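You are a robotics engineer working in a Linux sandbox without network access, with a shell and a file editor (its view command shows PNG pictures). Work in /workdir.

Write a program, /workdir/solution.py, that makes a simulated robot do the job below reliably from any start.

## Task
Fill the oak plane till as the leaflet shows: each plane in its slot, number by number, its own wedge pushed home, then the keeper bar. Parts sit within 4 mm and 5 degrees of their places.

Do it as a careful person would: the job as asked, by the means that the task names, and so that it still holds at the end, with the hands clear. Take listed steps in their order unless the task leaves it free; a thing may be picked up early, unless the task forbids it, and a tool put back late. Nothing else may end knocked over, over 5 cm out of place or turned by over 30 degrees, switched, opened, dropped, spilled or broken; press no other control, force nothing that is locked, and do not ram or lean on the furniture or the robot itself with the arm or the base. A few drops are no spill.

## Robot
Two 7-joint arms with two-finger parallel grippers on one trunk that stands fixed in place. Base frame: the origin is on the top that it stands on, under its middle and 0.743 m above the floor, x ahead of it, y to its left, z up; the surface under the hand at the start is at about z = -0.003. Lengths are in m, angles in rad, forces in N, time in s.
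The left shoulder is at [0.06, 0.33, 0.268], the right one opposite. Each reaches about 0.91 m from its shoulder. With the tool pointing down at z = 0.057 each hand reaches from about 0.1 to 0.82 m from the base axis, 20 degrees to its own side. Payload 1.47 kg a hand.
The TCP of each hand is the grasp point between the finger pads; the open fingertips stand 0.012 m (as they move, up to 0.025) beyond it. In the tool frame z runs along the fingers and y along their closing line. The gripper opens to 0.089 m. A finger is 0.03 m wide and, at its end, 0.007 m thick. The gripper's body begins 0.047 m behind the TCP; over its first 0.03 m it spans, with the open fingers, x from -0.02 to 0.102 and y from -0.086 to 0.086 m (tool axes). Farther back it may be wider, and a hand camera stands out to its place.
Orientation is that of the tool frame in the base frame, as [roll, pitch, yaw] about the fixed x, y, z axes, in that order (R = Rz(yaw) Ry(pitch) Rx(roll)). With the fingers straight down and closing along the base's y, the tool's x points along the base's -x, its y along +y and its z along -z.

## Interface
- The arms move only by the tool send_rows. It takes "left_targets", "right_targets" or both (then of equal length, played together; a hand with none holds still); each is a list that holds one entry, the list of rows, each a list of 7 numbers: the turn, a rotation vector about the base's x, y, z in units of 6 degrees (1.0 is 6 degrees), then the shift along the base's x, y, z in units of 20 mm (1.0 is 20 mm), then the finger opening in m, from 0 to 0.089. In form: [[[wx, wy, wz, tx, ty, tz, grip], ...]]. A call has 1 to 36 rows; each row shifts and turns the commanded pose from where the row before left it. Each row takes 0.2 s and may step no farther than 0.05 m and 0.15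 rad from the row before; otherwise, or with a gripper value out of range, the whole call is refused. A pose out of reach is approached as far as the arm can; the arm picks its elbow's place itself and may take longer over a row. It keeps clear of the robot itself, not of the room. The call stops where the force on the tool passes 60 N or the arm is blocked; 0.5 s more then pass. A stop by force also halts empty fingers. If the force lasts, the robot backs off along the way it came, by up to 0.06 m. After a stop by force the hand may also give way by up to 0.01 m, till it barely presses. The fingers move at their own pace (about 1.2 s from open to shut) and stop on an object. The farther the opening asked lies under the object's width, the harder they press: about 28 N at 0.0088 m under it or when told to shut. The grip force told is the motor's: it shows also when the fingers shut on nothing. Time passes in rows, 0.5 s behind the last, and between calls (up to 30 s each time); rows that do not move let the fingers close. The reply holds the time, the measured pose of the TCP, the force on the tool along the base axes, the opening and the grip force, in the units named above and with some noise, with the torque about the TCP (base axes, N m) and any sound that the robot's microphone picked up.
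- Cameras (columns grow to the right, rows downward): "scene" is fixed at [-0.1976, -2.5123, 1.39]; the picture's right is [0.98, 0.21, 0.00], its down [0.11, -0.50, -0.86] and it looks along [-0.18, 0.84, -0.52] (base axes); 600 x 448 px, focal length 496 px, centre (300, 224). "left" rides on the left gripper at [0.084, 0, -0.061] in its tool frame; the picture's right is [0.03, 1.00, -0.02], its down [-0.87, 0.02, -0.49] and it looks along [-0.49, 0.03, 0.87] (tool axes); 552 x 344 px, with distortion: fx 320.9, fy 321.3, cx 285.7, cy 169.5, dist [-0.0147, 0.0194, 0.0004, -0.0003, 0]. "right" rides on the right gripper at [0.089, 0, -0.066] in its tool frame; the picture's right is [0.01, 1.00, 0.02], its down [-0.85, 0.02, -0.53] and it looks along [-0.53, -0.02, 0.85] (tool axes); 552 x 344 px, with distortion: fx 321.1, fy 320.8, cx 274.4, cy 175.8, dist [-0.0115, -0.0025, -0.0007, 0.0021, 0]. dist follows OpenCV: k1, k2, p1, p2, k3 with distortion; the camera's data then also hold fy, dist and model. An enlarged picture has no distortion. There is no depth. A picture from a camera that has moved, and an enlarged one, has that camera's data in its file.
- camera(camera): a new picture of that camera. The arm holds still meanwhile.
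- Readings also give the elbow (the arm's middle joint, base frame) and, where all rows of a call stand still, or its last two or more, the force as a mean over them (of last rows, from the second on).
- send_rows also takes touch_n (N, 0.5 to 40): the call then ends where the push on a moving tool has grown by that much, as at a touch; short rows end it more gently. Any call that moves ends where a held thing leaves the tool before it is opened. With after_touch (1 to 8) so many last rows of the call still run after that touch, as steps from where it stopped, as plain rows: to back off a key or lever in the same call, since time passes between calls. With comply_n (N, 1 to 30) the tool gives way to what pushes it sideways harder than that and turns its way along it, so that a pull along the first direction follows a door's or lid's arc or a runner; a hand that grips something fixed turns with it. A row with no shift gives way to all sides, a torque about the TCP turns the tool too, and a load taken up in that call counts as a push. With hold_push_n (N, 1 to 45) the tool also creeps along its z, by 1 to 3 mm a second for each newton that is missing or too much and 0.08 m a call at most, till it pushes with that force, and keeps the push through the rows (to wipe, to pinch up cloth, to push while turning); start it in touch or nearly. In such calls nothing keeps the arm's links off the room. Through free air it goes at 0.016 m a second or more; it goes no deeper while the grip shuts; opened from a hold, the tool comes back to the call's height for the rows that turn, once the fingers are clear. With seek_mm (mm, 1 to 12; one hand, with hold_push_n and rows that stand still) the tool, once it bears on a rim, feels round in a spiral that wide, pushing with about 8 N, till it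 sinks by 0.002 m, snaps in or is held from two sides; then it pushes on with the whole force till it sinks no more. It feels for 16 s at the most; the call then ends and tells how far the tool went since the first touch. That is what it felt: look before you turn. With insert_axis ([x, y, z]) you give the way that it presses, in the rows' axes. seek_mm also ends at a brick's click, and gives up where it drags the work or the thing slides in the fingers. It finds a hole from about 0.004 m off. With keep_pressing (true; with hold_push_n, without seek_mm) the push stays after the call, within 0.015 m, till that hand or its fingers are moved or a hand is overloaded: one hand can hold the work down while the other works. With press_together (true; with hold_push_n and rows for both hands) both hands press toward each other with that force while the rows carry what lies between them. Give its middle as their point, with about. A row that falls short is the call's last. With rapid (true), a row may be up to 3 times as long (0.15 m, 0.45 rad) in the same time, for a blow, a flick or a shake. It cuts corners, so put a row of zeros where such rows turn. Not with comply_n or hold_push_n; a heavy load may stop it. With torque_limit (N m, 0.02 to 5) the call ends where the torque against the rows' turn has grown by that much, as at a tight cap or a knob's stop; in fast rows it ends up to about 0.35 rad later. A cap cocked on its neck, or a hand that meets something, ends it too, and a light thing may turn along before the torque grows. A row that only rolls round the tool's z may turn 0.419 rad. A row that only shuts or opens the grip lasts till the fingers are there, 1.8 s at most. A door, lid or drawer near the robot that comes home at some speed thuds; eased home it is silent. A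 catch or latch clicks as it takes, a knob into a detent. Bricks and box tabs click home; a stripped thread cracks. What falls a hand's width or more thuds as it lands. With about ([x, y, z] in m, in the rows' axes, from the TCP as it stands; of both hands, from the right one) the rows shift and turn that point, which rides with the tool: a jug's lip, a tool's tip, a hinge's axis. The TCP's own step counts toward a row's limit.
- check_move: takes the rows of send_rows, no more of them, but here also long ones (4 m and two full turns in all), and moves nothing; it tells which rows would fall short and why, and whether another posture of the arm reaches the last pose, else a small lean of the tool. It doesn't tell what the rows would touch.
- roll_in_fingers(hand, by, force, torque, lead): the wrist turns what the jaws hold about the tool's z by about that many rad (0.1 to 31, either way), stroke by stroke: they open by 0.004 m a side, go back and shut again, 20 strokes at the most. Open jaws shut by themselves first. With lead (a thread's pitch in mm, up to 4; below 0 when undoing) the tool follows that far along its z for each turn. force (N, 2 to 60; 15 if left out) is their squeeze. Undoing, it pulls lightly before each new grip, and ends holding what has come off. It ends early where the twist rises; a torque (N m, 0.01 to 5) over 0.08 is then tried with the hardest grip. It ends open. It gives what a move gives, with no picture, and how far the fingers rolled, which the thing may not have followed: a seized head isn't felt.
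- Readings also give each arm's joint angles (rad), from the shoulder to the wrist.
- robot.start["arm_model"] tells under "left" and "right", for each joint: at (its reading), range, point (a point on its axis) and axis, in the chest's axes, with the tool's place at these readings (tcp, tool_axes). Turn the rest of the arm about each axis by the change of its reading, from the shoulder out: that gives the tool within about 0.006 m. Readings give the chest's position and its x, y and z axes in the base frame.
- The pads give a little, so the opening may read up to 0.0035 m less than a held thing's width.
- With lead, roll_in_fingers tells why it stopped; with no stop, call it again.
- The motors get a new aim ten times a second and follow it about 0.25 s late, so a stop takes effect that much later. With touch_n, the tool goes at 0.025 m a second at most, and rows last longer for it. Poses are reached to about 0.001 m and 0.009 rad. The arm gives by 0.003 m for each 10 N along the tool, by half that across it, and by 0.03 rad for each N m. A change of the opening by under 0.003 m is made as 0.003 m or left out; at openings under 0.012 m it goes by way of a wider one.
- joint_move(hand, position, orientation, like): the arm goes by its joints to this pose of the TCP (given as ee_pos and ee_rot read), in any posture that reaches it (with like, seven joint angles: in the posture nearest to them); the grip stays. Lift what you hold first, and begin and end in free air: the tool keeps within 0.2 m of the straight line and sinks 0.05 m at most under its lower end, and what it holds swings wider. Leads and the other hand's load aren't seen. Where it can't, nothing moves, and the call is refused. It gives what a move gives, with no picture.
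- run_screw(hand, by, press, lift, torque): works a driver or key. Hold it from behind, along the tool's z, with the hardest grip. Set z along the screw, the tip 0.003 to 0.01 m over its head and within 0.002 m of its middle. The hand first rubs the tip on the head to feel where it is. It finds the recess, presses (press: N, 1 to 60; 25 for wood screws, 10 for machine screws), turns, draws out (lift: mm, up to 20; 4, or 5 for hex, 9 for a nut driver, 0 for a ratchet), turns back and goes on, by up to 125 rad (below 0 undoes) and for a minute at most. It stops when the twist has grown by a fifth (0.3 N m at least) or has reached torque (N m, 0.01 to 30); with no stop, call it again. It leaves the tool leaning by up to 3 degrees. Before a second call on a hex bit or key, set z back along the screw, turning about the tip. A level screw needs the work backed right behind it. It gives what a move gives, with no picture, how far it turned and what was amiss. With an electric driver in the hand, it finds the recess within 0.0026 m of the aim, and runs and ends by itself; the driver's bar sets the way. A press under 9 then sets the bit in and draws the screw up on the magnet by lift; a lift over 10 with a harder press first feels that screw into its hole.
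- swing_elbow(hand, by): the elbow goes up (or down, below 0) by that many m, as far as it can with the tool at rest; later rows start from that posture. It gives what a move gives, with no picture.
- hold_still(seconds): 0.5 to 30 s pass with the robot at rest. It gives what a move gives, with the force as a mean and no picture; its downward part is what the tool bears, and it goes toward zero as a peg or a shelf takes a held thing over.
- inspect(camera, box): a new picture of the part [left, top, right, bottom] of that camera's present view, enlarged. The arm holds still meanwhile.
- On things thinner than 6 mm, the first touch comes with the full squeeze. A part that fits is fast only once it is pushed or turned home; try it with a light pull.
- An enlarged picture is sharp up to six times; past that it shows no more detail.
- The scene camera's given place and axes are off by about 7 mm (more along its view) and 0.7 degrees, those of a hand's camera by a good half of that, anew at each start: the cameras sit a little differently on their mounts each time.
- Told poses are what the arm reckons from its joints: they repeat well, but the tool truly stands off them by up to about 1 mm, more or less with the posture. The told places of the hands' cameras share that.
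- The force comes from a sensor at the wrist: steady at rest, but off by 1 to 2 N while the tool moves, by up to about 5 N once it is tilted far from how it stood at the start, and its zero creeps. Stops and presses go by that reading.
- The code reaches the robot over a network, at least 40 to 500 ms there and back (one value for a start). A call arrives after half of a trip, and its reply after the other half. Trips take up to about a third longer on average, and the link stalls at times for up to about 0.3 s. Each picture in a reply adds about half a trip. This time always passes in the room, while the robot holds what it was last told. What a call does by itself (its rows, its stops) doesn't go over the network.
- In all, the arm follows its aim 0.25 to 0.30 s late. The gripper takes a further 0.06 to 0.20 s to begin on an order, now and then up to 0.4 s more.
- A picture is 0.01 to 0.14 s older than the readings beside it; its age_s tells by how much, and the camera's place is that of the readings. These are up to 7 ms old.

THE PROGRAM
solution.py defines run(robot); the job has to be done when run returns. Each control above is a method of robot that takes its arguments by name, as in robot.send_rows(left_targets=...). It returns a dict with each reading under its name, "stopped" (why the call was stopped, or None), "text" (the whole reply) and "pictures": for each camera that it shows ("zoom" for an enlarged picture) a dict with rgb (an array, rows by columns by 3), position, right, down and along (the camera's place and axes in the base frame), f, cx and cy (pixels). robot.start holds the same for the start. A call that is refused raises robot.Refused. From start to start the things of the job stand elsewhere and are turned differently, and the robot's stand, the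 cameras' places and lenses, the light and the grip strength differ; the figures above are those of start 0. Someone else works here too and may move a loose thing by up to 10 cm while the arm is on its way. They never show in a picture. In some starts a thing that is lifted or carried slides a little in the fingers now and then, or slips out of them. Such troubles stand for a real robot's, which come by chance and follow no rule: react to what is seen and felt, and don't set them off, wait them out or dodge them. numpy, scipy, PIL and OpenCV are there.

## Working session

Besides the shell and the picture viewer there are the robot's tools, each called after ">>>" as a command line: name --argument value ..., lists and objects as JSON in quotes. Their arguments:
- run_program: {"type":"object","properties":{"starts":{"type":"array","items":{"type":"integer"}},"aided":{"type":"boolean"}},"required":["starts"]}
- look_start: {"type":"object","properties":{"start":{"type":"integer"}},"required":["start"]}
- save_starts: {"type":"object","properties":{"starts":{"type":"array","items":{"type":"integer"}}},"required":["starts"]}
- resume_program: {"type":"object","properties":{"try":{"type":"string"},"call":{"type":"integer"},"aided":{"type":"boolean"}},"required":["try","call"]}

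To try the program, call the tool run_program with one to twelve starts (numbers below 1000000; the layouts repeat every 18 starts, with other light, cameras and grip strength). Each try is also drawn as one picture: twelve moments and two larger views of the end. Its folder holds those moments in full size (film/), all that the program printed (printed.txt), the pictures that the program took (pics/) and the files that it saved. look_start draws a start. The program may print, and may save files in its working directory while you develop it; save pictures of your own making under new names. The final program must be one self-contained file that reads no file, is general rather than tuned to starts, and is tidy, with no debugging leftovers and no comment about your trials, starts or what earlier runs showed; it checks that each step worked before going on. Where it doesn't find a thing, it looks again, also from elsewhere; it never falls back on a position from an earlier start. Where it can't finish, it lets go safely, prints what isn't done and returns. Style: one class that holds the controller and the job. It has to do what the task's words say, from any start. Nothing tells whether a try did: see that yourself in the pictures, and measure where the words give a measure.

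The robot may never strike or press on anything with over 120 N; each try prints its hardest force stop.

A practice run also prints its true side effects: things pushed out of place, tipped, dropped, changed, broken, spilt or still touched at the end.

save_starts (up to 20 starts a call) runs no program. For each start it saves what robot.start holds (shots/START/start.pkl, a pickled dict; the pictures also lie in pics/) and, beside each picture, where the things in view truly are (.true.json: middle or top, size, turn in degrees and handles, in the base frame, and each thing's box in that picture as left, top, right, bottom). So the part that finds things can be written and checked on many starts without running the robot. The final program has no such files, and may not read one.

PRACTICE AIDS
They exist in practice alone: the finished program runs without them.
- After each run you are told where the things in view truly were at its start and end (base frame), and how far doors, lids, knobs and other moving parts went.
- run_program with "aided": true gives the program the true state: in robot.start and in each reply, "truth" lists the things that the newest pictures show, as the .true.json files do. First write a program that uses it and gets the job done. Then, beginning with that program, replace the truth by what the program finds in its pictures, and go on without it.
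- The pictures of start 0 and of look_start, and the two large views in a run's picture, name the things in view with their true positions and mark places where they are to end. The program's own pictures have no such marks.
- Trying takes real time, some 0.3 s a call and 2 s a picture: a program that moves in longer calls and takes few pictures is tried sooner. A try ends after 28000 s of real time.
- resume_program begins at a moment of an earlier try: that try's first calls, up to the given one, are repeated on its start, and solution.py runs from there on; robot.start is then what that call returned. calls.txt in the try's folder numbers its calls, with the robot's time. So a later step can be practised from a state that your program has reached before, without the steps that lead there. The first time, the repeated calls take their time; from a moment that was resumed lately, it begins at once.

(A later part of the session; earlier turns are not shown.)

```bash
cd /workdir && cat src/e_finding.py
```

```text
    # ------------------------------------------------------------ finding

    def seen_at(self, view, points, screens):
        """The colours that a view shows at points of the base frame, and which of them it sees."""
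        local = apply(inverse(self.camera_of(view)), points)
        seen = unobstructed(view, local.reshape(-1, 3), screens).reshape(points.shape[:-1])
        return sample(view.image, project(view, local)), seen

    def find_wall(self, views, bearings):
        """The upright plane over the line where the green mat ends, in one of these directions."""
        along, out = np.meshgrid(np.arange(-0.7, 0.7, 0.02), np.arange(0.4, 1.0, 0.002), indexing="ij")
        screens, best = [self.screens(view, self.till) for view in views], (-1, None)
        for bearing in bearings:
            pose = level([0, 0, self.top], bearing)
            points, score = apply(pose, np.dstack([out, along, 0 * out])), 0
            for view, hiding in zip(views, screens):
                colours, seen = self.seen_at(view, points, hiding)
                seen = cv2.erode(seen.astype(np.uint8), np.ones((1, 15))) > 0
                green = np.where(seen, cv2.blur(greenness(colours), (11, 1)), np.nan)
                beyond = np.fmax.accumulate(green[:, ::-1], axis=1)[:, ::-1]
                score += np.nansum((green[:, :-12] - beyond[:, 12:]).clip(-0.1, 0.1), axis=0)
            if score.max() > best[0]:
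                best = (score.max(), -np.r_[pose[:3, 0], out[0, score.argmax() + 6]])
        return best[1]

    def bare(self, points):
        """Whether some picture has shown green mat under each of these points."""
        points, likeness = np.c_[points[:, :2], np.full(len(points), self.top)], np.zeros(len(points))
        for view in self.mat_views:
            pixels = project(view, apply(inverse(self.camera_of(view)), points))
            likeness = np.maximum(likeness, view.likeness["mat"][cells(view, pixels)] * in_picture(view, pixels))
        return (likeness > 0.4).all()

    def mask(self, view, target):
        """Marks as free the pixels that show neither the fingers nor, roughly, another known thing."""
        view.free = np.ones(view.image.shape[:2], np.float32)
        to_camera = inverse(self.camera_of(view))
        tool, opening = view.fingers[0]
        bodies = [apply(tool, edges[:, 0]) for edges, _ in finger_boxes(opening)]
        bodies += [apply(self.pose_of(thing), thing.shape.lines[:, 0]) for thing in self.parts + [self.leaflet]
                   if thing is not target and thing.pose is not None]
        for points in bodies:
            outline = cv2.convexHull(project(view, apply(to_camera, points)).clip(-5000, 5000).astype(np.int32))
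            cv2.fillConvexPoly(view.free, outline, 0)
        view.free[[0, -1]] = view.free[:, [0, -1]] = 0

    def possible(self, thing, poses):
        """The poses in which a thing is within reach and clear of the walls, the robot and other things."""
        if thing is self.leaflet:
            poses = poses[(poses[:, 0, 0] > 0) & (norm(poses[:, :3, 3] - self.till.pose[:3, 3]) < 0.35)]
        points = carried(poses, as_spheres(thing.shape.core[:8]))
        columns = [self.arms[hand].point[0, :2] for hand in HANDS] + [MAST]
        clear = (self.room(points, [thing], -OVERHANG) > -3 * MM) & (norm(points[..., None, :2] - columns).min(2) > 0.05)
        above = (poses[:, 2, :3] @ thing.shape.lines[:, 0].T).min(1) + poses[:, 2, 3] > self.top - 5 * MM
        return poses[above & (clear & (points[..., 0] > 0) & (points[..., 0] < REACH)).all(1)]

    def vote(self, votes, thing, poses, views, doubt):
        """The share of the votes that each pose gets in all views; doubt counts against little evidence."""
        got, due = np.hstack([sum(votes(view, inverse(self.camera_of(view)) @ some, thing) for view in views)
                              for some in np.array_split(poses, len(poses) // 2000 + 1)])
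        return got / (due + doubt)

    def best_voted(self, thing, poses, views, count):
        """The possible poses that agree best with the colours and edges of the views, best first."""
        poses = self.possible(thing, poses[self.vote(tint_votes, thing, poses, views, 3) > 0.25])
        scores = 0.5 * self.vote(tint_votes, thing, poses, views, 3) + self.vote(edge_votes, thing, poses, views, 15)
        return poses[np.argsort(-scores)[:count]]

    def candidates(self, thing, views, rests, spread):
        """Fitted poses at which the thing may rest in the views, each with a score, best first."""
        step, poses, fits = max(thing.shape.size) / 40, [], []
        for view in views:
            self.mask(view, thing)
            for rest in rests:
                own = poses_on_lines(view, self.camera_of(view), thing.shape, rest, step)
                poses.append(self.best_voted(thing, own, [view], (100 + 200 // len(rests)) * (len(own) // 15000 + 1)))
        poses = self.best_voted(thing, np.vstack(poses), views, 1000)
        while len(poses) and len(fits) < 5:
            fits.append(self.rate(thing, poses[0], views, spread))
            poses = poses[norm(carried(poses - poses[0], as_spheres(thing.shape.core[:8]))).max(1) > 0.012]
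        return sorted(fits, key=lambda found: -found.score)

    def rate(self, thing, guess, views, spread):
        """Fits a thing to the views that show it, and scores the fit by its edges and colour."""
        views = [view for view in views if self.vote(tint_votes, thing, guess[None], [view], 1)[0] > 0]
        found = self.fit(thing, guess, views, spread, searches=1 + bool(spread[3]), reaches=(3, 2, 1.5))
        found.tint = self.vote(tint_votes, thing, found.pose[None], views, 3)[0] if views else 0
        found.thing, found.score = thing, found.share * found.amount / (found.amount + 8) + 0.5 * found.tint
        if thing.kind == "plane" and self.faces_back(thing, found.pose, views):
            found.pose = self.fit(thing, found.pose @ ABOUT, views, spread, searches=0, reaches=(2, 1.5)).pose
        return found

    def best_find(self, thing, views, rests, spread=STANDING.spread, needed=FOUND):
        """The best pose for a thing in the views, or None."""
        fits = [found for found in self.candidates(thing, views, rests, spread)
                if found.score > needed and len(self.possible(thing, found.pose[None]))]
        return fits[0] if fits else None

    def rests(self, part, lie):
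        """A part's poses over the origin for these ways of lying."""
        faces = [turn([0, pitch * DEG, 0]) @ turn([roll * DEG, 0, 0]) for roll in lie.rolls for pitch in lie.pitches
                 if part.kind != "keeper" or -90 < roll <= 90]
        return [frame((self.top + height * self.unit - (part.shape.points @ face[2]).min()) * UP, face)
                for face in faces for height in lie.heights]

    def find_lying(self, part, views, lie):
        return self.best_find(part, views, self.rests(part, lie), lie.spread)

    def find_parts(self, parts, views, lie):
        """Finds parts in the views, the clearest first, so that none takes another's place."""
        for part in parts:
            self.forget(part)
        finds = [self.find_lying(part, views, lie) for part in parts]
        while any(finds):
            *finds, found = sorted(filter(None, finds), key=lambda found: found.score)
            if len(self.possible(found.thing, found.pose[None])):
                found.thing.pose = found.pose
            else:
                finds.append(self.find_lying(found.thing, views, lie))

    def find_fallen(self, part, views):
        """Finds a part that may lie on any face or lean on something."""
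        self.forget(part)
        found = self.find_lying(part, views, FALLEN)
        if not found or found.share < 0.75:
            loosened = found and self.rate(part, found.pose, views, LEANING.spread)
            for other in filter(None, (loosened, self.find_lying(part, views, LEANING))):
                found = other if not found or other.score > found.score + 0.04 else found
        part.pose = found.pose if found else None

    def search_view(self, point, distance, yaw, tilt):
        hand = self.nearest_hand(point)
        self.look_at(hand, point, distance, yaw, tilt)
        view = prepare_search(self.shoot(hand))
        self.mat_views = self.mat_views[:7] + self.mat_views[7:][-12:] + [view]
        return view

    def overview(self, attempt):
        """Pictures of the whole top from high above; each attempt looks from other places."""
        x, wall = 0.35 + 0.06 * ((attempt + 1) % 3 - 1), self.walls[0]
        ys = np.linspace(-0.41, (wall[3] + 0.17 - x * wall[0]) / wall[1], 7)
        return [self.search_view(np.array([x, y, self.top]), 0.43, -90, 4 * (attempt % 4))
                for y in [*ys[ys <= 0.11][::-1], *ys[ys > 0.11][::-1]]]

    def close_views(self, point):
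        """Near pictures of a place on the top, from three sides."""
        return [self.search_view(np.r_[point[:2], self.top + 0.02], 0.3, yaw, tilt)
                for yaw, tilt in ((-90, 25), (-90, -15), (180, 25))]

    def find_loose_parts(self, views):
        """Finds all parts that are still to go in; the small wedges take a second, nearer look."""
        self.find_parts(self.planes + [self.keeper], views, STANDING)
        self.find_parts(self.wedges, views, SHELVED)
        points, near = np.array([self.middle_of(wedge) for wedge in self.wedges if wedge.pose is not None]), []
        while len(points):
            neighbours = norm(points[:, None] - points) < 0.11
            group = neighbours[neighbours.sum(1).argmax()]
            near += self.close_views(points[group].mean(0))
            points = points[~group]
        if near:
            self.find_parts(self.wedges, near, SHELVED)

    def check_neighbours(self, part, views):
        """Measures the loose parts around a fallen one anew; any that it knocked away is looked for."""
        for other in self.parts:
            if other is not part and other.pose is not None and not other.done:
                if norm((self.outline_of(other) - part.near)[:, :2]).min() < 0.1:
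                    try:
                        self.measure(other, views, STANDING.spread)
                    except RuntimeError:
                        self.find_fallen(other, views)

    def find_again(self, part, attempt):
        """Looks for a part in its place if it was near that, around where it was last, then over the whole top."""
        if part.near is not None and norm(part.near - apply(self.places(part)[0], part.shape.middle)) < 0.08:
            hand = HANDS[attempt % 2]
            self.park(other_hand(hand))
            self.watch(hand, part)
            self.inspect_place(hand, part)
        if part.pose is None and part.near is not None:
            views = self.close_views(part.near)
            self.check_neighbours(part, views)
            self.find_fallen(part, views)
        if part.pose is None:
            self.find_fallen(part, self.overview(attempt))
        if part.pose is not None and (part.near is None or norm((self.middle_of(part) - part.near)[:2]) > 0.07):
            self.find_fallen(part, self.close_views(self.middle_of(part)))
        if part.pose is None:
            raise RuntimeError(f"the {part.name} is nowhere to be seen")

    def check_till(self):
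        """Measures the till from both sides, and sees that all that was put in still sits there."""
        views = []
        for hand, yaw in zip(HANDS, (-90, 90)):
            self.look_at(hand, self.middle_of(self.till), 0.42, heading(self.till.pose) / DEG + yaw, 25)
            views.append(self.shoot(hand, self.outline_of(self.till)))
        self.measure(self.till, views, (2, 2, 0.2, 0, 0, 0.7))
        self.till.near = None
        for part in self.parts:
            if part.done and self.fit(part, part.pose, views, (0.5, 0.5, 0.5, 0, 0, 0.2), searches=0).share < 0.45:
                part.done = False
                self.forget(part)

    def search_till(self, attempt):
        """Looks for the till over the whole top: for the last plane in it, if it holds any."""
        views, mark = self.overview(attempt), [self.till, *(plane for plane in self.planes if plane.done)][-1]
        group, rest = [(thing, thing.pose) for thing in self.things if thing.done or thing is self.till], mark.pose
        for thing, _ in group:
            thing.pose = None
        found = self.best_find(mark, views, [frame(rest[2, 3] * UP)], needed=0.5)
        for thing, pose in group:
            thing.pose = found.pose @ inverse(rest) @ pose if found else pose

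    def find_till_again(self, attempt):
        try:
            self.check_till()
        except RuntimeError:
            self.search_till(attempt)
            self.check_till()

    def survey(self, attempt):
        """Finds the walls, the till, the leaflet and the parts, and calibrates the cameras."""
        if not self.walls:
            self.first_views = [prepare_search(self.view_of(hand, self.robot.start["pictures"][hand])) for hand in HANDS]
            self.finger_views = [view for hand in HANDS for view in self.calibrate_on_fingers(hand)]
            self.walls = [self.find_wall(self.first_views, np.arange(78, 103) * DEG)]
        views, ground = self.overview(attempt), frame(self.top * UP)
        sizes = [ground @ np.diag([growth] * 3 + [1]) for growth in np.arange(0.9, 1.12, 0.025) / self.scale]
        till = self.best_find(self.till, views, sizes, needed=0.5)
        if not till:
            raise RuntimeError("the till isn't to be seen")
        self.set_scale(self.scale * norm(till.pose[:3, 0]))
        self.till.pose = level([*till.pose[:2, 3], self.top], heading(till.pose))
        leaflet = self.best_find(self.leaflet, views + self.first_views, [ground], needed=0.5)
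        if not leaflet:
            raise RuntimeError("the till's leaflet isn't to be seen")
        self.leaflet.pose = leaflet.pose
        self.walls = [self.find_wall(views + self.first_views, heading(self.till.pose) + (side + np.arange(-2, 3)) * DEG)
                      for side in (90, 0)]
        till_views = []
        for hand in HANDS:
            for yaw, tilt in ((-90, -10), (-90, 25), (90, 15)):
                self.look_at(hand, self.till.pose[:3, 3], 0.42, yaw, tilt)
                till_views.append(self.shoot(hand, self.outline_of(self.till)))
        if self.calibrate_on_till(self.finger_views, till_views) < 0.4:
            raise RuntimeError("the pictures of the till don't agree")
        self.find_loose_parts(views)
```

```bash
cd /workdir && cat src/d_seeing.py
```

```text
    # ------------------------------------------------------------ measuring

    def eye(self, hand):
        return self.tool(hand) @ self.mounts[hand] @ self.camera_errors[hand]

    def camera_of(self, view):
        return view.told @ self.camera_errors[view.hand]

    def shoot(self, hand, around=None, margin=0.012):
        """A picture from a hand's camera, enlarged to the points around, if any are given."""
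        if around is None:
            picture = self.robot.camera(camera=hand)["pictures"][hand]
        else:
            lens = self.robot.start["pictures"][hand]
            size = np.array(lens["rgb"].shape[1::-1])
            points = apply(inverse(self.eye(hand)), around)
            low, high = (((points[:, :2] + side) / points[:, 2:].clip(0.01) * lens["f"] + (lens["cx"], lens["cy"]))
                         for side in (-margin, margin))
            low = low.min(0).clip(0, size - 60)
            frame_box = np.r_[low, high.max(0).clip(low + 60, size)].astype(int).tolist()
            picture = self.robot.inspect(camera=hand, box=frame_box)["pictures"]["zoom"]
        return self.view_of(hand, picture)

    def view_of(self, hand, picture):
        tool = told_pose(picture) @ inverse(self.mounts[hand])
        other = other_hand(hand)
        return make_view(picture, hand=hand, fingers=[(tool, self.gap(hand)), (self.tool(other), self.gap(other))])

    def vantage(self, hand, point, distance, yaw, tilt):
        """The tool pose from which the camera sees a point, tilted from straight down along yaw."""
        mount = self.mounts[hand]
        rotation = pointing(yaw, tilt + 5 * DEG - np.arctan2(-mount[0, 2], mount[2, 2]))
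        return frame(point - distance * pointing(yaw, tilt)[:, 2] - rotation @ mount[:3, 3], rotation)

    def aim_camera(self, hand, point, distance, yaw, tilt):
        """Aims an empty hand's camera at a point, about from that distance and these angles (degrees)."""
        ways = itertools.product((0, 0.06, 0.12), (0, 20, -20, 40, -40, 65, -65, 90, -90, 180), (0, -12, 12, -25, 25))
        ways = sorted(ways, key=lambda way: way[0] / 0.05 + min(abs(way[1]) / 20, 3.5) + abs(way[2]) / 10)
        self.travel(hand, (self.vantage(hand, point, distance + farther, (yaw + aside) * DEG, (tilt + lower) * DEG)
                           for farther, aside, lower in ways))
        self.set_fingers(hand, WIDE_OPEN)

    def look_at(self, hand, point, distance, yaw, tilt):
        self.park(other_hand(hand))
        self.aim_camera(hand, point, distance, yaw, tilt)

    def nearest_hand(self, point):
        return "left" if point[1] > 0.11 else "right"

    def pose_of(self, thing):
        """A thing's pose, be it at rest or in a hand."""
        for hand in HANDS:
            if self.held[hand] is thing:
                return self.tool(hand) @ thing.in_hand
        return thing.pose

    def middle_of(self, thing):
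        return apply(self.pose_of(thing), thing.shape.middle)

    def outline_of(self, thing):
        return apply(self.pose_of(thing), thing.shape.points)

    def distance_to(self, thing, points):
        return clearance(apply(inverse(self.pose_of(thing)), points), thing.shape.solids)

    def forget(self, thing):
        """Drops a pose that no longer holds, and keeps only where to begin looking."""
        if thing is self.till or thing.done:
            self.till.near = self.middle_of(self.till)
        elif thing.pose is not None:
            thing.near, thing.pose = self.middle_of(thing), None

    def move_till(self, pose):
        """Takes a new pose of the till, along with all that sits in it."""
        change = pose @ inverse(self.till.pose)
        for thing in self.things:
            if thing.done or thing is self.till:
                thing.pose = change @ thing.pose

    def screens(self, view, target=None):
        """The solids that may hide the target in a view, with their poses in the camera's frame."""
        to_camera = inverse(self.camera_of(view))
        screens = [(finger_solids(opening), to_camera @ tool) for tool, opening in view.fingers]
        for thing in self.things:
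            if thing is not target and thing.pose is not None:
                pose = to_camera @ self.pose_of(thing)
                if in_picture(view, project(view, apply(pose, thing.shape.points))).any():
                    screens.append((thing.shape.solids, pose))
        return screens

    def fit(self, thing, guess, views, spread, pivot=None, searches=1, reaches=(4, 2.5, 1.5, 1)):
        """Fits a thing's pose to views, the till's along with the planes that sit in it.

        The spread (mm, degrees) is in the axes of the pivot.
        """
        pivot = level(apply(guess, thing.shape.middle), heading(guess)) if pivot is None else pivot
        members = [(thing, guess)] + [(plane, guess @ inverse(thing.pose) @ plane.pose)
                                      for plane in self.planes if plane.done and thing is self.till]
        setups = [(view, member.shape, inverse(self.camera_of(view)) @ pivot, inverse(pivot) @ pose,
                   self.screens(view, member)) for view in views for member, pose in members]

        def place(change):
            motion = nudge(change)
            return [(view, shape, seen @ motion @ local, screens) for view, shape, seen, local, screens in setups]

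        change = align(place, np.array(spread) * np.repeat([MM, DEG], 3), reaches, searches)
        share, amount = support(place(change))
        return Record(pose=pivot @ nudge(change) @ inverse(pivot) @ guess, share=share, amount=amount)

    def measure(self, thing, views, spread):
        """Takes a resting thing's pose anew from views, which have to show it about where it was."""
        found = self.fit(thing, thing.pose, views, spread)
        if found.share < SURE:
            farther = self.fit(thing, thing.pose, views, np.multiply(spread, (4, 4, 1, 1, 1, 3)), searches=2)
            found = farther if farther.share > found.share + 0.05 else found
        if found.share < SEEN[thing.kind]:
            self.forget(thing)
            raise RuntimeError(f"the {thing.name} isn't where it was")
        if thing is self.till:
            self.move_till(found.pose)
        thing.pose = found.pose

    def faces_back(self, plane, pose, views):
        """Whether the mortise and side holes show that a plane's heel is where the pose has its toe."""
        half, (x, z), evidence = PLANE_WIDTHS[plane.index] / 2, ESCAPEMENT, 0.0
        holes = [((np.mean(MORTISE), 0, PLANE_HEIGHT), (5, 2, 0), UP)]
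        holes += [((x, side * half, z), (6, 0, 6), (0, side, 0)) for side in (1, -1)]
        for view, (middle, size, normal) in itertools.product(views, holes):
            hole = middle + np.array(list(itertools.product((-1, 0, 1), repeat=3))) * size
            beside = [hole * [0, 1, 1] + [along, 0, 0] for along in (42, -42)]
            spots = np.array([hole, hole * [-1, 1, 1], *beside]) * self.unit
            sight = apply(inverse(pose), self.camera_of(view)[:3, 3]) - spots[0, 0]
            colours, seen = self.seen_at(view, apply(pose, spots), self.screens(view, plane))
            if sight @ normal > 0.25 * norm(sight) and seen[:2].all() and seen[2:].any():
                tones = np.log(colours + 5)
                here, mirrored = norm(tones[:2] - np.median(tones[2:][seen[2:]], axis=0)).mean(1)
                evidence += mirrored - here
        return evidence > 0.2

    def register(self, view, thing):
        """Corrects a view's camera so that it shows a thing exactly where that is taken to be."""
        found = self.fit(thing, thing.pose, [view], (0.8, 0.8, 0.5, 0.1, 0.1, 0.2), searches=0, reaches=(2, 1.2, 0.7))
        view.told = thing.pose @ inverse(found.pose) @ view.told

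    def measure_in_hand(self, hand, views):
        """Finds how a part sits in the fingers, between which it may slide and pitch."""
        part, tool, best = self.held[hand], self.tool(hand), None
        for play, pitch in ((2, 0), (6, 0), (12, 0), (12, 25), (12, -25)):
            guess = tool @ frame(rotation=turn([0, pitch * DEG, 0])) @ part.in_hand
            found = self.fit(part, guess, views, (play, 0.8, play, 0.3, play, 0.3), tool, 1 + play // 4, (2, 1.2, 0.7))
            if best is None or found.share > best.share + 0.03:
                best = found
            if best.share > SURE and play > 2:
                break
        if best.share < SEEN[part.kind]:
            raise RuntimeError(f"the {part.name} has shifted too far in the fingers")
        part.in_hand = inverse(tool) @ best.pose

    def calibrate_on_fingers(self, hand):
        """Finds where a camera truly sits from pictures of the fingertips, and returns these."""
        half = self.gap(hand) / 2
        views = [self.shoot(hand, apply(self.tool(hand), [[0.008, y, 0.002]]), 0.028) for y in (half, -half)]
        fingers = finger_shape(self.gap(hand))

        def place(start, shift=0):
            return [(view, fingers, inverse(self.mounts[hand] @ frame(start + shift)), []) for view in views]

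        starts = np.array(list(itertools.product((-6, 0, 6), (-6, 0, 6), (-18, -9, 0, 9, 18)))) * MM
        shifts = [start + align(partial(place, start), [0.003] * 3, (2, 1, 0.6, 0.4), searches=1) for start in starts]
        self.camera_errors[hand] = frame(max(shifts, key=lambda shift: support(place(shift), 0.3)[0]))
        return views

    def calibrate_on_till(self, finger_views, till_views):
        """Finds the cameras' errors, the common scale and the height of the top, all at once."""
        fingers = finger_shape(self.gap("left"))
        screens = [self.screens(view, self.till) for view in till_views]

        def unpack(change):
            errors, tills = {}, {}
            for hand, own in zip(HANDS, change[2:].reshape(2, 10)):
                errors[hand] = self.camera_errors[hand] @ nudge(own)
                tills[hand] = self.till.pose @ level(own[6:9] + change[0] * UP, own[9])
            return errors, tills, 1 + change[1]

        def place(change):
            errors, tills, growth = unpack(change)
            placed = [(view, fingers, inverse(self.mounts[view.hand] @ errors[view.hand]), []) for view in finger_views]
            for view, hiding in zip(till_views, screens):
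                pose = inverse(view.told @ errors[view.hand]) @ tills[view.hand] @ np.diag([growth] * 3 + [1])
                placed.append((view, self.till.shape, pose, hiding))
            return placed

        spread = [0.005, 0.03] + 2 * ([0.001] * 3 + [0.005] * 3 + [0.003, 0.003, 0.0001, 0.01])
        change = align(place, spread, (6, 4, 3, 2, 1.5, 1))
        self.camera_errors, tills, growth = unpack(change)
        self.top += change[0]
        self.till.pose = tills["left"]
        self.set_scale(self.scale * growth)
        return support(place(change)[len(finger_views):])[0]
```

```bash
cd /workdir && cat src/c_arms.py
```

```text
# ---------------------------------------------------------------- the robot and its job

class TillFiller:
    """Controls both arms and does the job. A step that fails raises RuntimeError and is tried anew."""

    def __init__(self, robot):
        self.robot = robot
        self.readings = robot.start
        self.chest = np.array(robot.start["chest position"])
        self.arms = {hand: Record(**{key: np.array(value) for key, value in robot.start["arm_model"][hand].items()})
                     for hand in HANDS}
        self.mounts = {hand: inverse(self.tool(hand)) @ told_pose(robot.start["pictures"][hand]) for hand in HANDS}
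        self.camera_errors = {hand: np.eye(4) for hand in HANDS}
        self.openings = {hand: WIDE_OPEN for hand in HANDS}
        self.aims = {hand: self.tool(hand) for hand in HANDS}
        self.held = {hand: None for hand in HANDS}
        self.parked = {hand: False for hand in HANDS}
        self.shunned = {hand: [] for hand in HANDS}
        self.supposed = {}
        self.top, self.walls = -0.003, []
        self.first_views, self.finger_views, self.mat_views = [], [], []
        self.till = self.new_thing("oak", "till", till_shape)
        self.leaflet = self.new_thing("paper", "leaflet", leaflet_shape)
        self.planes = [self.new_thing(colour, "plane", plane_shape, i) for i, colour in enumerate(COLOURS)]
        self.wedges = [self.new_thing(colour, "wedge", wedge_shape, i) for i, colour in enumerate(COLOURS)]
        self.keeper = self.new_thing("oak", "keeper", keeper_shape)
        self.parts = self.planes + self.wedges + [self.keeper]
        self.things = self.parts + [self.till, self.leaflet]
        self.set_scale(1.0)

    @staticmethod
    def new_thing(colour, kind, drawing, index=None):
        return Record(name=f"{colour} {kind}", kind=kind, index=index, colour=colour,
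                      draw=drawing if index is None else partial(drawing, index),
                      pose=None, near=None, in_hand=None, done=False, tight=False, tried=[], misses=0)

    def set_scale(self, scale):
        self.scale, self.unit = scale, scale * MM
        for thing in self.things:
            thing.shape = thing.draw(scale)

    # ------------------------------------------------------------ readings and kinematics

    def tool(self, hand):
        rotation = Rotation.from_euler("xyz", self.readings[f"{hand}_ee_rot"])
        return frame(self.readings[f"{hand}_ee_pos"], rotation.as_matrix())

    def joints(self, hand):
        return np.array(self.readings[f"{hand}_joint angles"])

    def force(self, hand):
        return np.array(self.readings.get(f"{hand}_mean force", self.readings[f"{hand}_contact_force"]))

    def gap(self, hand):
        return self.readings[f"{hand}_gripper_width"]

    def chain(self, hand, joints):
        """The tool's pose, and a point on each joint's axis and its direction."""
        arm, pose, points, axes = self.arms[hand], frame(self.chest), [], []
        for point, axis, angle in zip(arm.point, arm.axis, joints - arm.at):
            points.append(apply(pose, point))
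            axes.append(pose[:3, :3] @ axis)
            rotation = turn(axis * angle)
            pose = pose @ frame(point - rotation @ point, rotation)
        return pose @ frame(arm.tcp, arm.tool_axes.T), np.array(points), np.array(axes)

    def track(self, hand, joints, poses, moving=np.ones(7)):
        """The joint angles with which the arm would follow the poses, or None."""
        angles = []
        for goal in poses:
            for _ in range(8):
                pose, points, axes = self.chain(hand, joints)
                error = np.r_[goal[:3, 3] - pose[:3, 3], 0.3 * turn_of(goal[:3, :3] @ pose[:3, :3].T)]
                if norm(error) < 0.3 * MM:
                    break
                jacobian = np.vstack([np.cross(axes, pose[:3, 3] - points).T, 0.3 * axes.T]) * moving
                joints = joints + jacobian.T @ np.linalg.solve(jacobian @ jacobian.T + 1e-4 * np.eye(6), error)
            else:
                return None
            angles.append(joints)
        return np.array(angles)

    def posture(self, hand, goal):
        """The joint angles that reach a pose with the elbow up, or None."""
        arm = self.arms[hand]
        wrist = apply(goal, [0, 0, -0.25]) - arm.point[0]
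        joints = np.array([np.sign(arm.axis[0, 2]) * np.arctan2(wrist[1], wrist[0]), 0, 0, 2, 0, np.pi - 2, 0])
        spin = lean_and_yaw(goal)[1] - lean_and_yaw(self.chain(hand, joints)[0])[1]
        joints[6] = -np.sign(arm.axis[6] @ arm.tool_axes[2]) * spin
        way = between(self.chain(hand, joints)[0], goal, 0.15, angle=0.5)
        angles = self.track(hand, joints, way, moving=np.arange(7) != 2)
        return None if angles is None else wrap(angles[-1])

    # ------------------------------------------------------------ planning

    def body(self, hand, opening, load=None, in_hand=None):
        """Spheres in the tool frame for a hand and what it carries."""
        spheres = hand_spheres(opening, self.mounts[hand])
        if load is None:
            return spheres
        return np.vstack([spheres, as_spheres(apply(in_hand, load.shape.points))])

    def present_body(self, hand):
        load = self.held[hand]
        return self.body(hand, max(self.gap(hand), self.openings[hand]), load, load and load.in_hand)

    def rooms(self, spheres, ignored=(), wall_margin=WALL_MARGIN):
        """How far each sphere in the base frame is from each obstacle: the top, the walls and the things."""
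        centres, radii = spheres[..., :3], spheres[..., 3]
        distances = [centres[..., 2] - self.top + 3 * MM] + [centres @ wall[:3] - wall[3] - wall_margin for wall in self.walls]
        for thing in self.things:
            if thing.pose is None or any(thing is other for other in ignored):
                continue
            local = apply(inverse(self.pose_of(thing)), centres)
            distance = norm((abs(local - thing.shape.middle) - thing.shape.size / 2).clip(0, None))
            near = distance - radii < 0.03
            distance[near] = clearance(local[near], thing.shape.solids)
            distances.append(distance)
        return np.array(distances) - radii

    def room(self, spheres, ignored=(), wall_margin=WALL_MARGIN):
        return self.rooms(spheres, ignored, wall_margin).min(0)

    @contextmanager
    def supposing(self, hand, joints):
        """Lets the other arm's moves be planned as if this one stood at these joint angles."""
        self.supposed = {hand: joints}
        try:
            yield
        finally:
            self.supposed = {}

    def own_room(self, hand, poses, places, body):
        """How far the forearm, the hand and its load stay from the robot's columns, mast and other arm."""
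        other = other_hand(hand)
        fixed = [(*self.arms[side].point[0, :2], z, 0.068) for side in HANDS for z in np.arange(0, 0.3, 0.04)]
        fixed += [(*MAST, z, 0.06) for z in np.arange(0, 0.8, 0.05)]
        other_pose, other_places, _ = self.chain(other, self.supposed.get(other, self.joints(other)))
        spheres = np.vstack([fixed, arm_spheres(other_pose[None], other_places[None], (0.125, 0.075, 0.06))[0]])
        coarse = body[(body[:, 3] > 0) | (np.arange(len(body)) % 7 == 0)]
        moving = np.hstack([arm_spheres(poses, places)[:, UPPER_ARM_SPHERES:], carried(poses, coarse)])[:, :, None]
        return (norm(moving[..., :3] - spheres[:, :3]) - moving[..., 3] - spheres[:, 3]).min((1, 2))

    def leg(self, hand, angles, body, ignored, curve=None):
        """A stretch of a move through these joint angles with its room from each obstacle, or None."""
        if angles is None:
            return None
        poses, places, axes = map(np.array, zip(*(self.chain(hand, joints) for joints in angles)))
        limits = self.arms[hand].range
        slack = np.minimum(angles - limits[:, 0], limits[:, 1] - angles).min(1)
        apart = self.own_room(hand, poses, places, body)
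        if slack[-1] < 0.04 or slack.min() < min(0, slack[0] - 0.01) or apart.min() < min(0, apart[0] - 5 * MM):
            return None
        if any(close(pose, poses[-1], 15, 8) for pose in self.shunned[hand]):
            return None
        spheres = np.hstack([carried(poses, body), arm_spheres(poses, places)[:, :-HAND_SPHERES],
                             housing_spheres(places, axes * np.sign(self.arms[hand].point[0, 1]))])
        room = self.rooms(spheres, [*ignored, self.held[hand]]).min(2).T
        return Record(goal=poses[-1], joints=angles[-1], apart=apart[-1], room=room, curve=curve)

    def stance(self, hand, pose, body, ignored=()):
        """The arm holding its tool at a pose, as a leg; None if it can't do so without touching anything."""
        joints = self.posture(hand, pose)
        if (joints is None or joints[3] < LEAST_ELBOW_BEND or abs(joints[4]) > MOST_FOREARM_TWIST
                or joints[5] < LEAST_WRIST_BEND):
            return None
        leg = self.leg(hand, joints[None], body, ignored)
        return leg if leg and leg.room.min() > 0 and leg.apart > 5 * MM else None

    def line(self, hand, joints, goal, body, ignored=(), **curve):
        """A leg on which the tool follows a line to the goal."""
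        angles = self.track(hand, joints, between(self.chain(hand, joints)[0], goal, 0.015, **curve))
        return self.leg(hand, angles, body, ignored, curve)

    def swing(self, hand, joints, last, body, ignored):
        """A leg on which the joints turn evenly to the last angles."""
        count = int(abs((last - joints) * [4, 4, 3, 4, 2, 2, 1]).max() / 0.15) + 2
        return self.leg(hand, np.linspace(joints, last, count), body, ignored)

    def crossings(self, hand, joints, goal, body, load):
        """Ways across to the goal, each a list of legs: by the joints with an empty hand, else level."""
        last = self.posture(hand, goal)
        if last is None:
            return
        if not load:
            yield [self.swing(hand, joints, last, body, [])]
        short_way = wrap(lean_and_yaw(goal)[1] - lean_and_yaw(self.chain(hand, joints)[0])[1])
        for bow, spin in itertools.product((0, -0.07, -0.14, 0.07), (short_way, short_way - np.copysign(2 * np.pi, short_way))):
            yield [self.line(hand, joints, goal, body, [load], bow=bow, spin=spin)]
        hub = self.posture(hand, frame([0.33, 0.6 * self.arms[hand].point[0, 1], goal[2, 3]], pointing(np.pi)))
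        stops = [joints, np.r_[hub[:6], joints[6]], np.r_[hub[:6], last[6]], last]
        yield [self.swing(hand, a, b, body, [load]) for a, b in zip(stops, stops[1:])]

    def route(self, hand, joints, goal, body, load=None):
        """Legs that lead from these joint angles to the goal, if possible up, across and down; or None."""
        start, there = self.chain(hand, joints)[0], self.stance(hand, goal, body, [load])
        if not there or there.room.min() < 2 * MM:
            return None
        lowest = min((body[:, :3] @ pose[2, :3] - body[:, 3]).min() for pose in (start, goal))
        height = max(start[2, 3], self.top + 0.1 - lowest if norm((goal - start)[:2, 3]) > 0.05 else 0)
        heights = np.unique(np.minimum(height + np.array([0, 0.025, 0.05, 0.08, 0.12, 0.18]), CEILING))
        for outward, cramped, height in itertools.product((0, 0.1), (False, True), heights):
            rise = self.line(hand, joints, moved(raised(start, height), [outward, 0, 0]), body, [load])
            if not rise or not roomy([rise], rise.room[0], 0.012):
                continue
            for legs in filter(all, self.crossings(hand, rise.joints, raised(goal, height), body, load)):
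                at_ends = np.minimum(legs[0].room[0], legs[-1].room[-1])
                if at_ends.min() < 0.021 and not cramped:
                    break
                if roomy(legs, at_ends, 0.02):
                    descent = self.line(hand, legs[-1].joints, goal, body, [load])
                    if descent and roomy([descent], there.room[0], 0.012):
                        return [rise, *legs, descent]
        direct = None if load else self.swing(hand, joints, there.joints, body, [])
        return [direct] if direct and direct.room.min() > 0.025 else None

    # ------------------------------------------------------------ moving

    def rows(self, hand, poses):
        poses = [self.aims[hand], *poses]
        return [np.r_[turn_of(b[:3, :3] @ a[:3, :3].T) / (6 * DEG), (b - a)[:3, 3] / 0.02, self.openings[hand]].tolist()
                for a, b in zip(poses, poses[1:])]

    def note(self, hand, reply, aim):
        """Keeps the readings, and the commanded pose, which the arm meets only to about a millimetre."""
        self.readings = reply
        miss = inverse(aim) @ self.tool(hand)
        shift, spin = (error * max(0.2, 1 - play / (norm(error) + 1e-9))
                       for error, play in ((miss[:3, 3], 1.2 * MM), (turn_of(miss), 0.01)))
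        self.aims[hand] = self.tool(hand) if reply["stopped"] else aim @ frame(shift, turn(spin))
        self.parked[hand] = False
        load = self.held[hand]
        if load and (self.gap(hand) < 3 * MM or "left the tool" in (reply["stopped"] or "")):
            self.forget(load)
            self.held[hand] = None
            raise RuntimeError(f"the {load.name} slipped out of the {hand} hand")
        return reply["stopped"]

    def send(self, hand, poses, **options):
        """Moves the tool through the poses, a row each. Tells why it was stopped, if it was."""
        for part in np.array_split(poses, -(-len(poses) // 36)):
            reply = self.robot.send_rows(**{f"{hand}_targets": [self.rows(hand, part)]}, **options)
            if self.note(hand, reply, part[-1]):
                break
        return self.readings["stopped"]

    def glide(self, hand, goal, step=0.012, **options):
        """A straight move. Tells why it was stopped, if it was."""
        return self.send(hand, between(self.aims[hand], goal, step)[1:], **options)

    def move(self, hand, goal, rest=0):
        """A straight move through free air, and so many rows at rest."""
        poses = [*between(self.aims[hand], goal, 0.012)[1:], *[goal] * rest]
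        if self.send(hand, poses) or not close(self.tool(hand), goal, 6, 3):
            raise RuntimeError(f"the {hand} arm didn't get there: {self.readings['stopped'] or 'it fell short'}")

    def swing_to(self, hand, leg):
        with suppress(self.robot.Refused):
            reply = self.robot.joint_move(
                hand=hand, position=leg.goal[:3, 3].tolist(), like=leg.joints.tolist(),
                orientation=Rotation.from_matrix(leg.goal[:3, :3]).as_euler("xyz").tolist())
            return self.note(hand, reply, leg.goal)
        return None

    def follow(self, hand, legs):
        """Goes along the legs and tells whether the arm got there. A goal that it declines is shunned."""
        for leg in legs:
            if close(self.aims[hand], leg.goal, 2, 1) and abs(leg.joints - self.joints(hand)).max() < 0.2:
                continue
            if leg.curve is None:
                stopped = self.swing_to(hand, leg)
            else:
                step = 0.04 if leg.room.min() > 0.015 else 0.015
                stopped = self.send(hand, between(self.aims[hand], leg.goal, step, eased=True, **leg.curve)[1:])
            if stopped or not close(self.tool(hand), leg.goal, 6, 3):
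                self.shunned[hand].append(leg.goal)
                if stopped:
                    raise RuntimeError(f"the {hand} arm didn't get there: {stopped}")
                return False
        return True

    def go(self, hand, goal):
        """Goes to a pose if it can be reached freely, and tells whether it was."""
        legs = self.route(hand, self.joints(hand), goal, self.present_body(hand), self.held[hand])
        return legs is not None and self.follow(hand, legs)

    def travel(self, hand, goals):
        """Goes to the first of these poses that can be reached freely."""
        if not any(self.go(hand, goal) for goal in goals):
            self.shunned[hand].clear()
            raise RuntimeError(f"the {hand} arm has no free way")

    def set_fingers(self, hand, opening):
        if self.openings[hand] != opening:
            self.openings[hand] = float(np.clip(opening, 0, WIDE_OPEN))
            self.send(hand, [self.aims[hand]])

    def parking(self, hand):
        side = self.arms[hand].point[0, 1]
        return [frame([0.27, side * out, 0.48], pointing(-np.sign(side) * 100 * DEG)) for out in (1.5, 1.3, 1.1, 0.9)]

    def park(self, hand):
        """Takes a hand up and out of the way."""
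        if not self.parked[hand]:
            self.travel(hand, self.parking(hand))
            self.parked[hand] = True
```

```bash
cd /workdir && sed -n 1,110p src/a_geometry.py; cat dev/resume.txt | tail -5; cat dev/ed.py; cat dev/resume.py; cat dev/build.py
```

```text
"""Fills the oak plane till: the five planes, their wedges, then the keeper bar.

Things are found by fitting edge models of them to the pictures of the hand cameras. Poses are
4 x 4 matrices in the base frame. The drawings are in mm at nominal size; their common scale,
the height of the top and the errors of the cameras are measured anew at each start.
"""
import itertools
from contextlib import contextmanager, suppress
from functools import partial
from types import SimpleNamespace as Record

import cv2
import numpy as np
from scipy.spatial.transform import Rotation

MM = 0.001
DEG = np.pi / 180
HANDS = ("left", "right")
UP = np.array([0.0, 0.0, 1.0])
DOWN = np.diag([-1.0, 1.0, -1.0])
ABOUT = np.diag([-1.0, -1.0, 1.0, 1.0])
WIDE_OPEN = 0.089
MAST = (-0.06, 0.0)
REACH = 0.85
CEILING = 0.3
LEAST_ELBOW_BEND = 0.95
LEAST_WRIST_BEND = 0.3
MOST_FOREARM_TWIST = 2.1
HOVER = 0.022
LIFT = 0.04
GIVE = 0.0003
WALL_MARGIN = 0.005
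OVERHANG = 0.03
UPPER_ARM_SPHERES = 4
HAND_SPHERES = 7
ATTEMPTS = 12

# The share of a thing's edges that a picture has to show, and the score that counts as a find.
SEEN = {"plane": 0.5, "wedge": 0.5, "keeper": 0.5, "till": 0.4}
SURE = 0.65
FOUND = 0.72

# From where the free hand watches a part go in: distance, yaw from straight across, and tilt.
VIEWS = {"plane": (0.3, 0, 45), "wedge": (0.28, 15, 50), "keeper": (0.36, 35, 45)}

# Grips: their places along the part and their depths (mm), each with how little it is liked, and their leans.
GRIPS = {"plane": ({along: abs(along) / 20 for along in range(-60, 61, 12)}, {24: 0, 18: 0.7, 13: 2.5, 6: 5}, range(-30, 31, 15)),
         "wedge": ({4: 0, 22: 2, 38: 4}, {13: 0}, range(-40, 51, 10)),
         "blade": ({40: 0, 55: 0.5, 70: 1.5}, {13: 0, 8: 2}, range(-45, 31, 15)),
         "head": ({2: 0, 12: 1}, {13: 0, 9: 1.5, 6: 3}, range(-30, 31, 15)),
         "keeper": ({along: abs(along) / 12 for along in range(-80, 81, 20)}, {18: 0, 9: 2}, range(-30, 31, 15))}

# Planes: x runs from the heel, which bears the number, to the toe; z = 0 is the sole.
COLOURS = ("black", "orange", "cream", "red", "brown")
PLANE_WIDTHS = (20, 25, 30, 35, 40)
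PLANE_HEIGHT = 68
MORTISE = (-24.0, -8.8)
ESCAPEMENT = (20, 23)
BED_MOUTH = -22.0
BED_ANGLE = 55 * DEG

# Wedges: x runs from the middle of the head to the tip; z = 0 is the edge that lies on the bed.
WEDGE_WIDTHS = (8, 9.5, 11, 12.5, 14)
WEDGE_REACH = 108
HEAD_RADIUS = 11
HOME_DEPTH = 62.3
GROOVE_FLOOR = 8
GROOVE_PITCH = 42
REST_TOP = 14

# Till: x runs from the numbered rail to the pins, y to the left; z = 0 is its foot.
SLOT_X = 3.2
SLOT_Y = (108.0, 64.0, 15.0, -39.0, -98.0)
SLOT_FLOOR = 20
TILL_RIM = 42
POST_TOP = 88.7
PIN = (71.2, 128.8, 112)
KEEPER_HEIGHT = 14

# How parts may lie: rolls and pitches (degrees), heights of the lowest point (mm), and the spread of a fit.
STANDING = Record(rolls=(0,), pitches=(0,), heights=(0,), spread=(2, 2, 0.5, 0, 0, 1))
SHELVED = Record(rolls=(0,), pitches=(0,), heights=(0, GROOVE_FLOOR), spread=STANDING.spread)
FALLEN = Record(rolls=(0, 90, -90, 180), pitches=(0,), spread=STANDING.spread,
                heights=(0, GROOVE_FLOOR, REST_TOP, TILL_RIM, SLOT_FLOOR + PLANE_HEIGHT))
LEANING = Record(rolls=range(-150, 181, 30), pitches=(0, 8, -8, 20, -20), heights=(0, REST_TOP), spread=(2, 2, 4, 8, 4, 1))

# Colours against the green mat, as logarithms (red / green, green / blue, brightness), and their spread.
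TINTS = {"black": ((0.21, -0.11, -0.7), (0.05, 0.08, 0.42)), "orange": ((0.55, 0.26, 0.05), (0.08, 0.17, 0.4)),
         "cream": ((0.24, 0.0, 0.55), (0.05, 0.07, 0.35)), "red": ((0.8, -0.02, -0.1), (0.11, 0.18, 0.3)),
         "brown": ((0.38, 0.01, -0.12), (0.06, 0.1, 0.3)), "oak": ((0.32, 0.08, 0.3), (0.05, 0.08, 0.3)),
         "paper": ((0.16, -0.22, 0.7), (0.06, 0.1, 0.3)), "mat": ((0, 0, 0), (0.05, 0.08, 0.4))}


# ---------------------------------------------------------------- geometry

def turn(vector):
    return cv2.Rodrigues(np.asarray(vector, float))[0]


def turn_of(matrix):
    return cv2.Rodrigues(matrix[:3, :3])[0].ravel()


def frame(position=(0, 0, 0), rotation=np.eye(3)):
    pose = np.eye(4)
    pose[:3, :3] = rotation
    pose[:3, 3] = position
    return pose


038_start1 252 1 red_plane
038_start1 382 1 black_wedge
038_start7 610 1 red_wedge
038_start11 388 1 orange_wedge
018_start13 301 2
def sub(p,*pairs):
    p='/workdir/'+p; s=open(p).read()
    for a,b in zip(pairs[::2],pairs[1::2]):
        assert s.count(a)==1,(p,a[:70],s.count(a)); s=s.replace(a,b)
    open(p,'w').write(s)
def cut(p,a,b,new):
    p='/workdir/'+p; s=open(p).read(); assert s.count(a)==1,(a,s.count(a)); i=s.index(a); j=s.index(b,i) if b else len(s); open(p,'w').write(s[:i]+new+s[j:])
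A,B,C,D,E,F=('src/%s.py'%n for n in('a_geometry','b_pictures','c_arms','d_seeing','e_finding','f_job'))
def resumed(robot):
    import glob
    cfg=min((l.split() for l in open('/workdir/dev/resume.txt')),key=lambda c:sum(norm(np.subtract(pickle.load(open('/workdir/runs/%s/s%04d.pkl'%(c[0],int(c[1])),'rb'))['state']['readings'][h+'_ee_pos'],robot.start[h+'_ee_pos'])) for h in HANDS)); builtins.print(cfg); folder='/workdir/runs/'+cfg[0]; n=int(cfg[1])
    first=folder+'/start.pkl'
    if not glob.glob(first): first='/workdir/shots/%s/start.pkl'%folder.split('start')[1]
    now=robot.start; spy=Record(start=pickle.load(open(first,'rb')),Refused=robot.Refused); f=Logged(spy); f.robot.r=robot; f.robot.n=n
    S=pickle.load(open(folder+'/s%04d.pkl'%n,'rb'))['state']
    f.camera_errors=dict(S['errors']); f.set_scale(S['scale']); f.top=S['top']; f.walls=S['walls']; f.readings=S['readings']; f.openings=S['openings']; f.aims=S['aims']; f.robot.truth=S['truth']
    for t in f.things: t.pose=S['poses'].get(t.name); t.done=S['done'].get(t.name); t.near=S['near'].get(t.name); t.tight=S.get('tight',{}).get(t.name,False); t.tried=S.get('tried',{}).get(t.name,[])
    for p in (sorted(glob.glob(folder+'/o00*.pkl')) or sorted(glob.glob('/workdir/runs/*_start%s/o00*.pkl'%folder.split('start')[1]))[-1:])[:1]:
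        for v in pickle.load(open(p,'rb'))['views'][:7]:
            v=dict(v); f.mat_views.append(prepare_search(Record(image=cv2.imdecode(v.pop('jpg'),1).astype(np.float32),**v)))
    return f,cfg
def run(robot):
    f,cfg=resumed(robot)
    if len(cfg)>3: k=[p.name for p in f.parts].index(cfg[3].replace('_',' ')); f.parts=[p for i,p in enumerate(f.parts) if p.done or i>=k]
    try:
        for k in range(int(cfg[2])):
            if not f.missing() or not f.persist(f.install_next): break
    except Exception: log(traceback.format_exc()); raise
    builtins.print('missing',[p.name for p in f.missing()][:1],'calls',f.robot.n)
import glob,sys
s=''.join(open(f).read() for f in sorted(glob.glob('/workdir/src/*.py')))
for f in sys.argv[1:]: s+='\n\n'+open(f'/workdir/dev/{f}.py').read()
open('/workdir/solution.py','w').write(s); compile(s,'solution.py','exec'); print(len(s.splitlines()),'lines')
```

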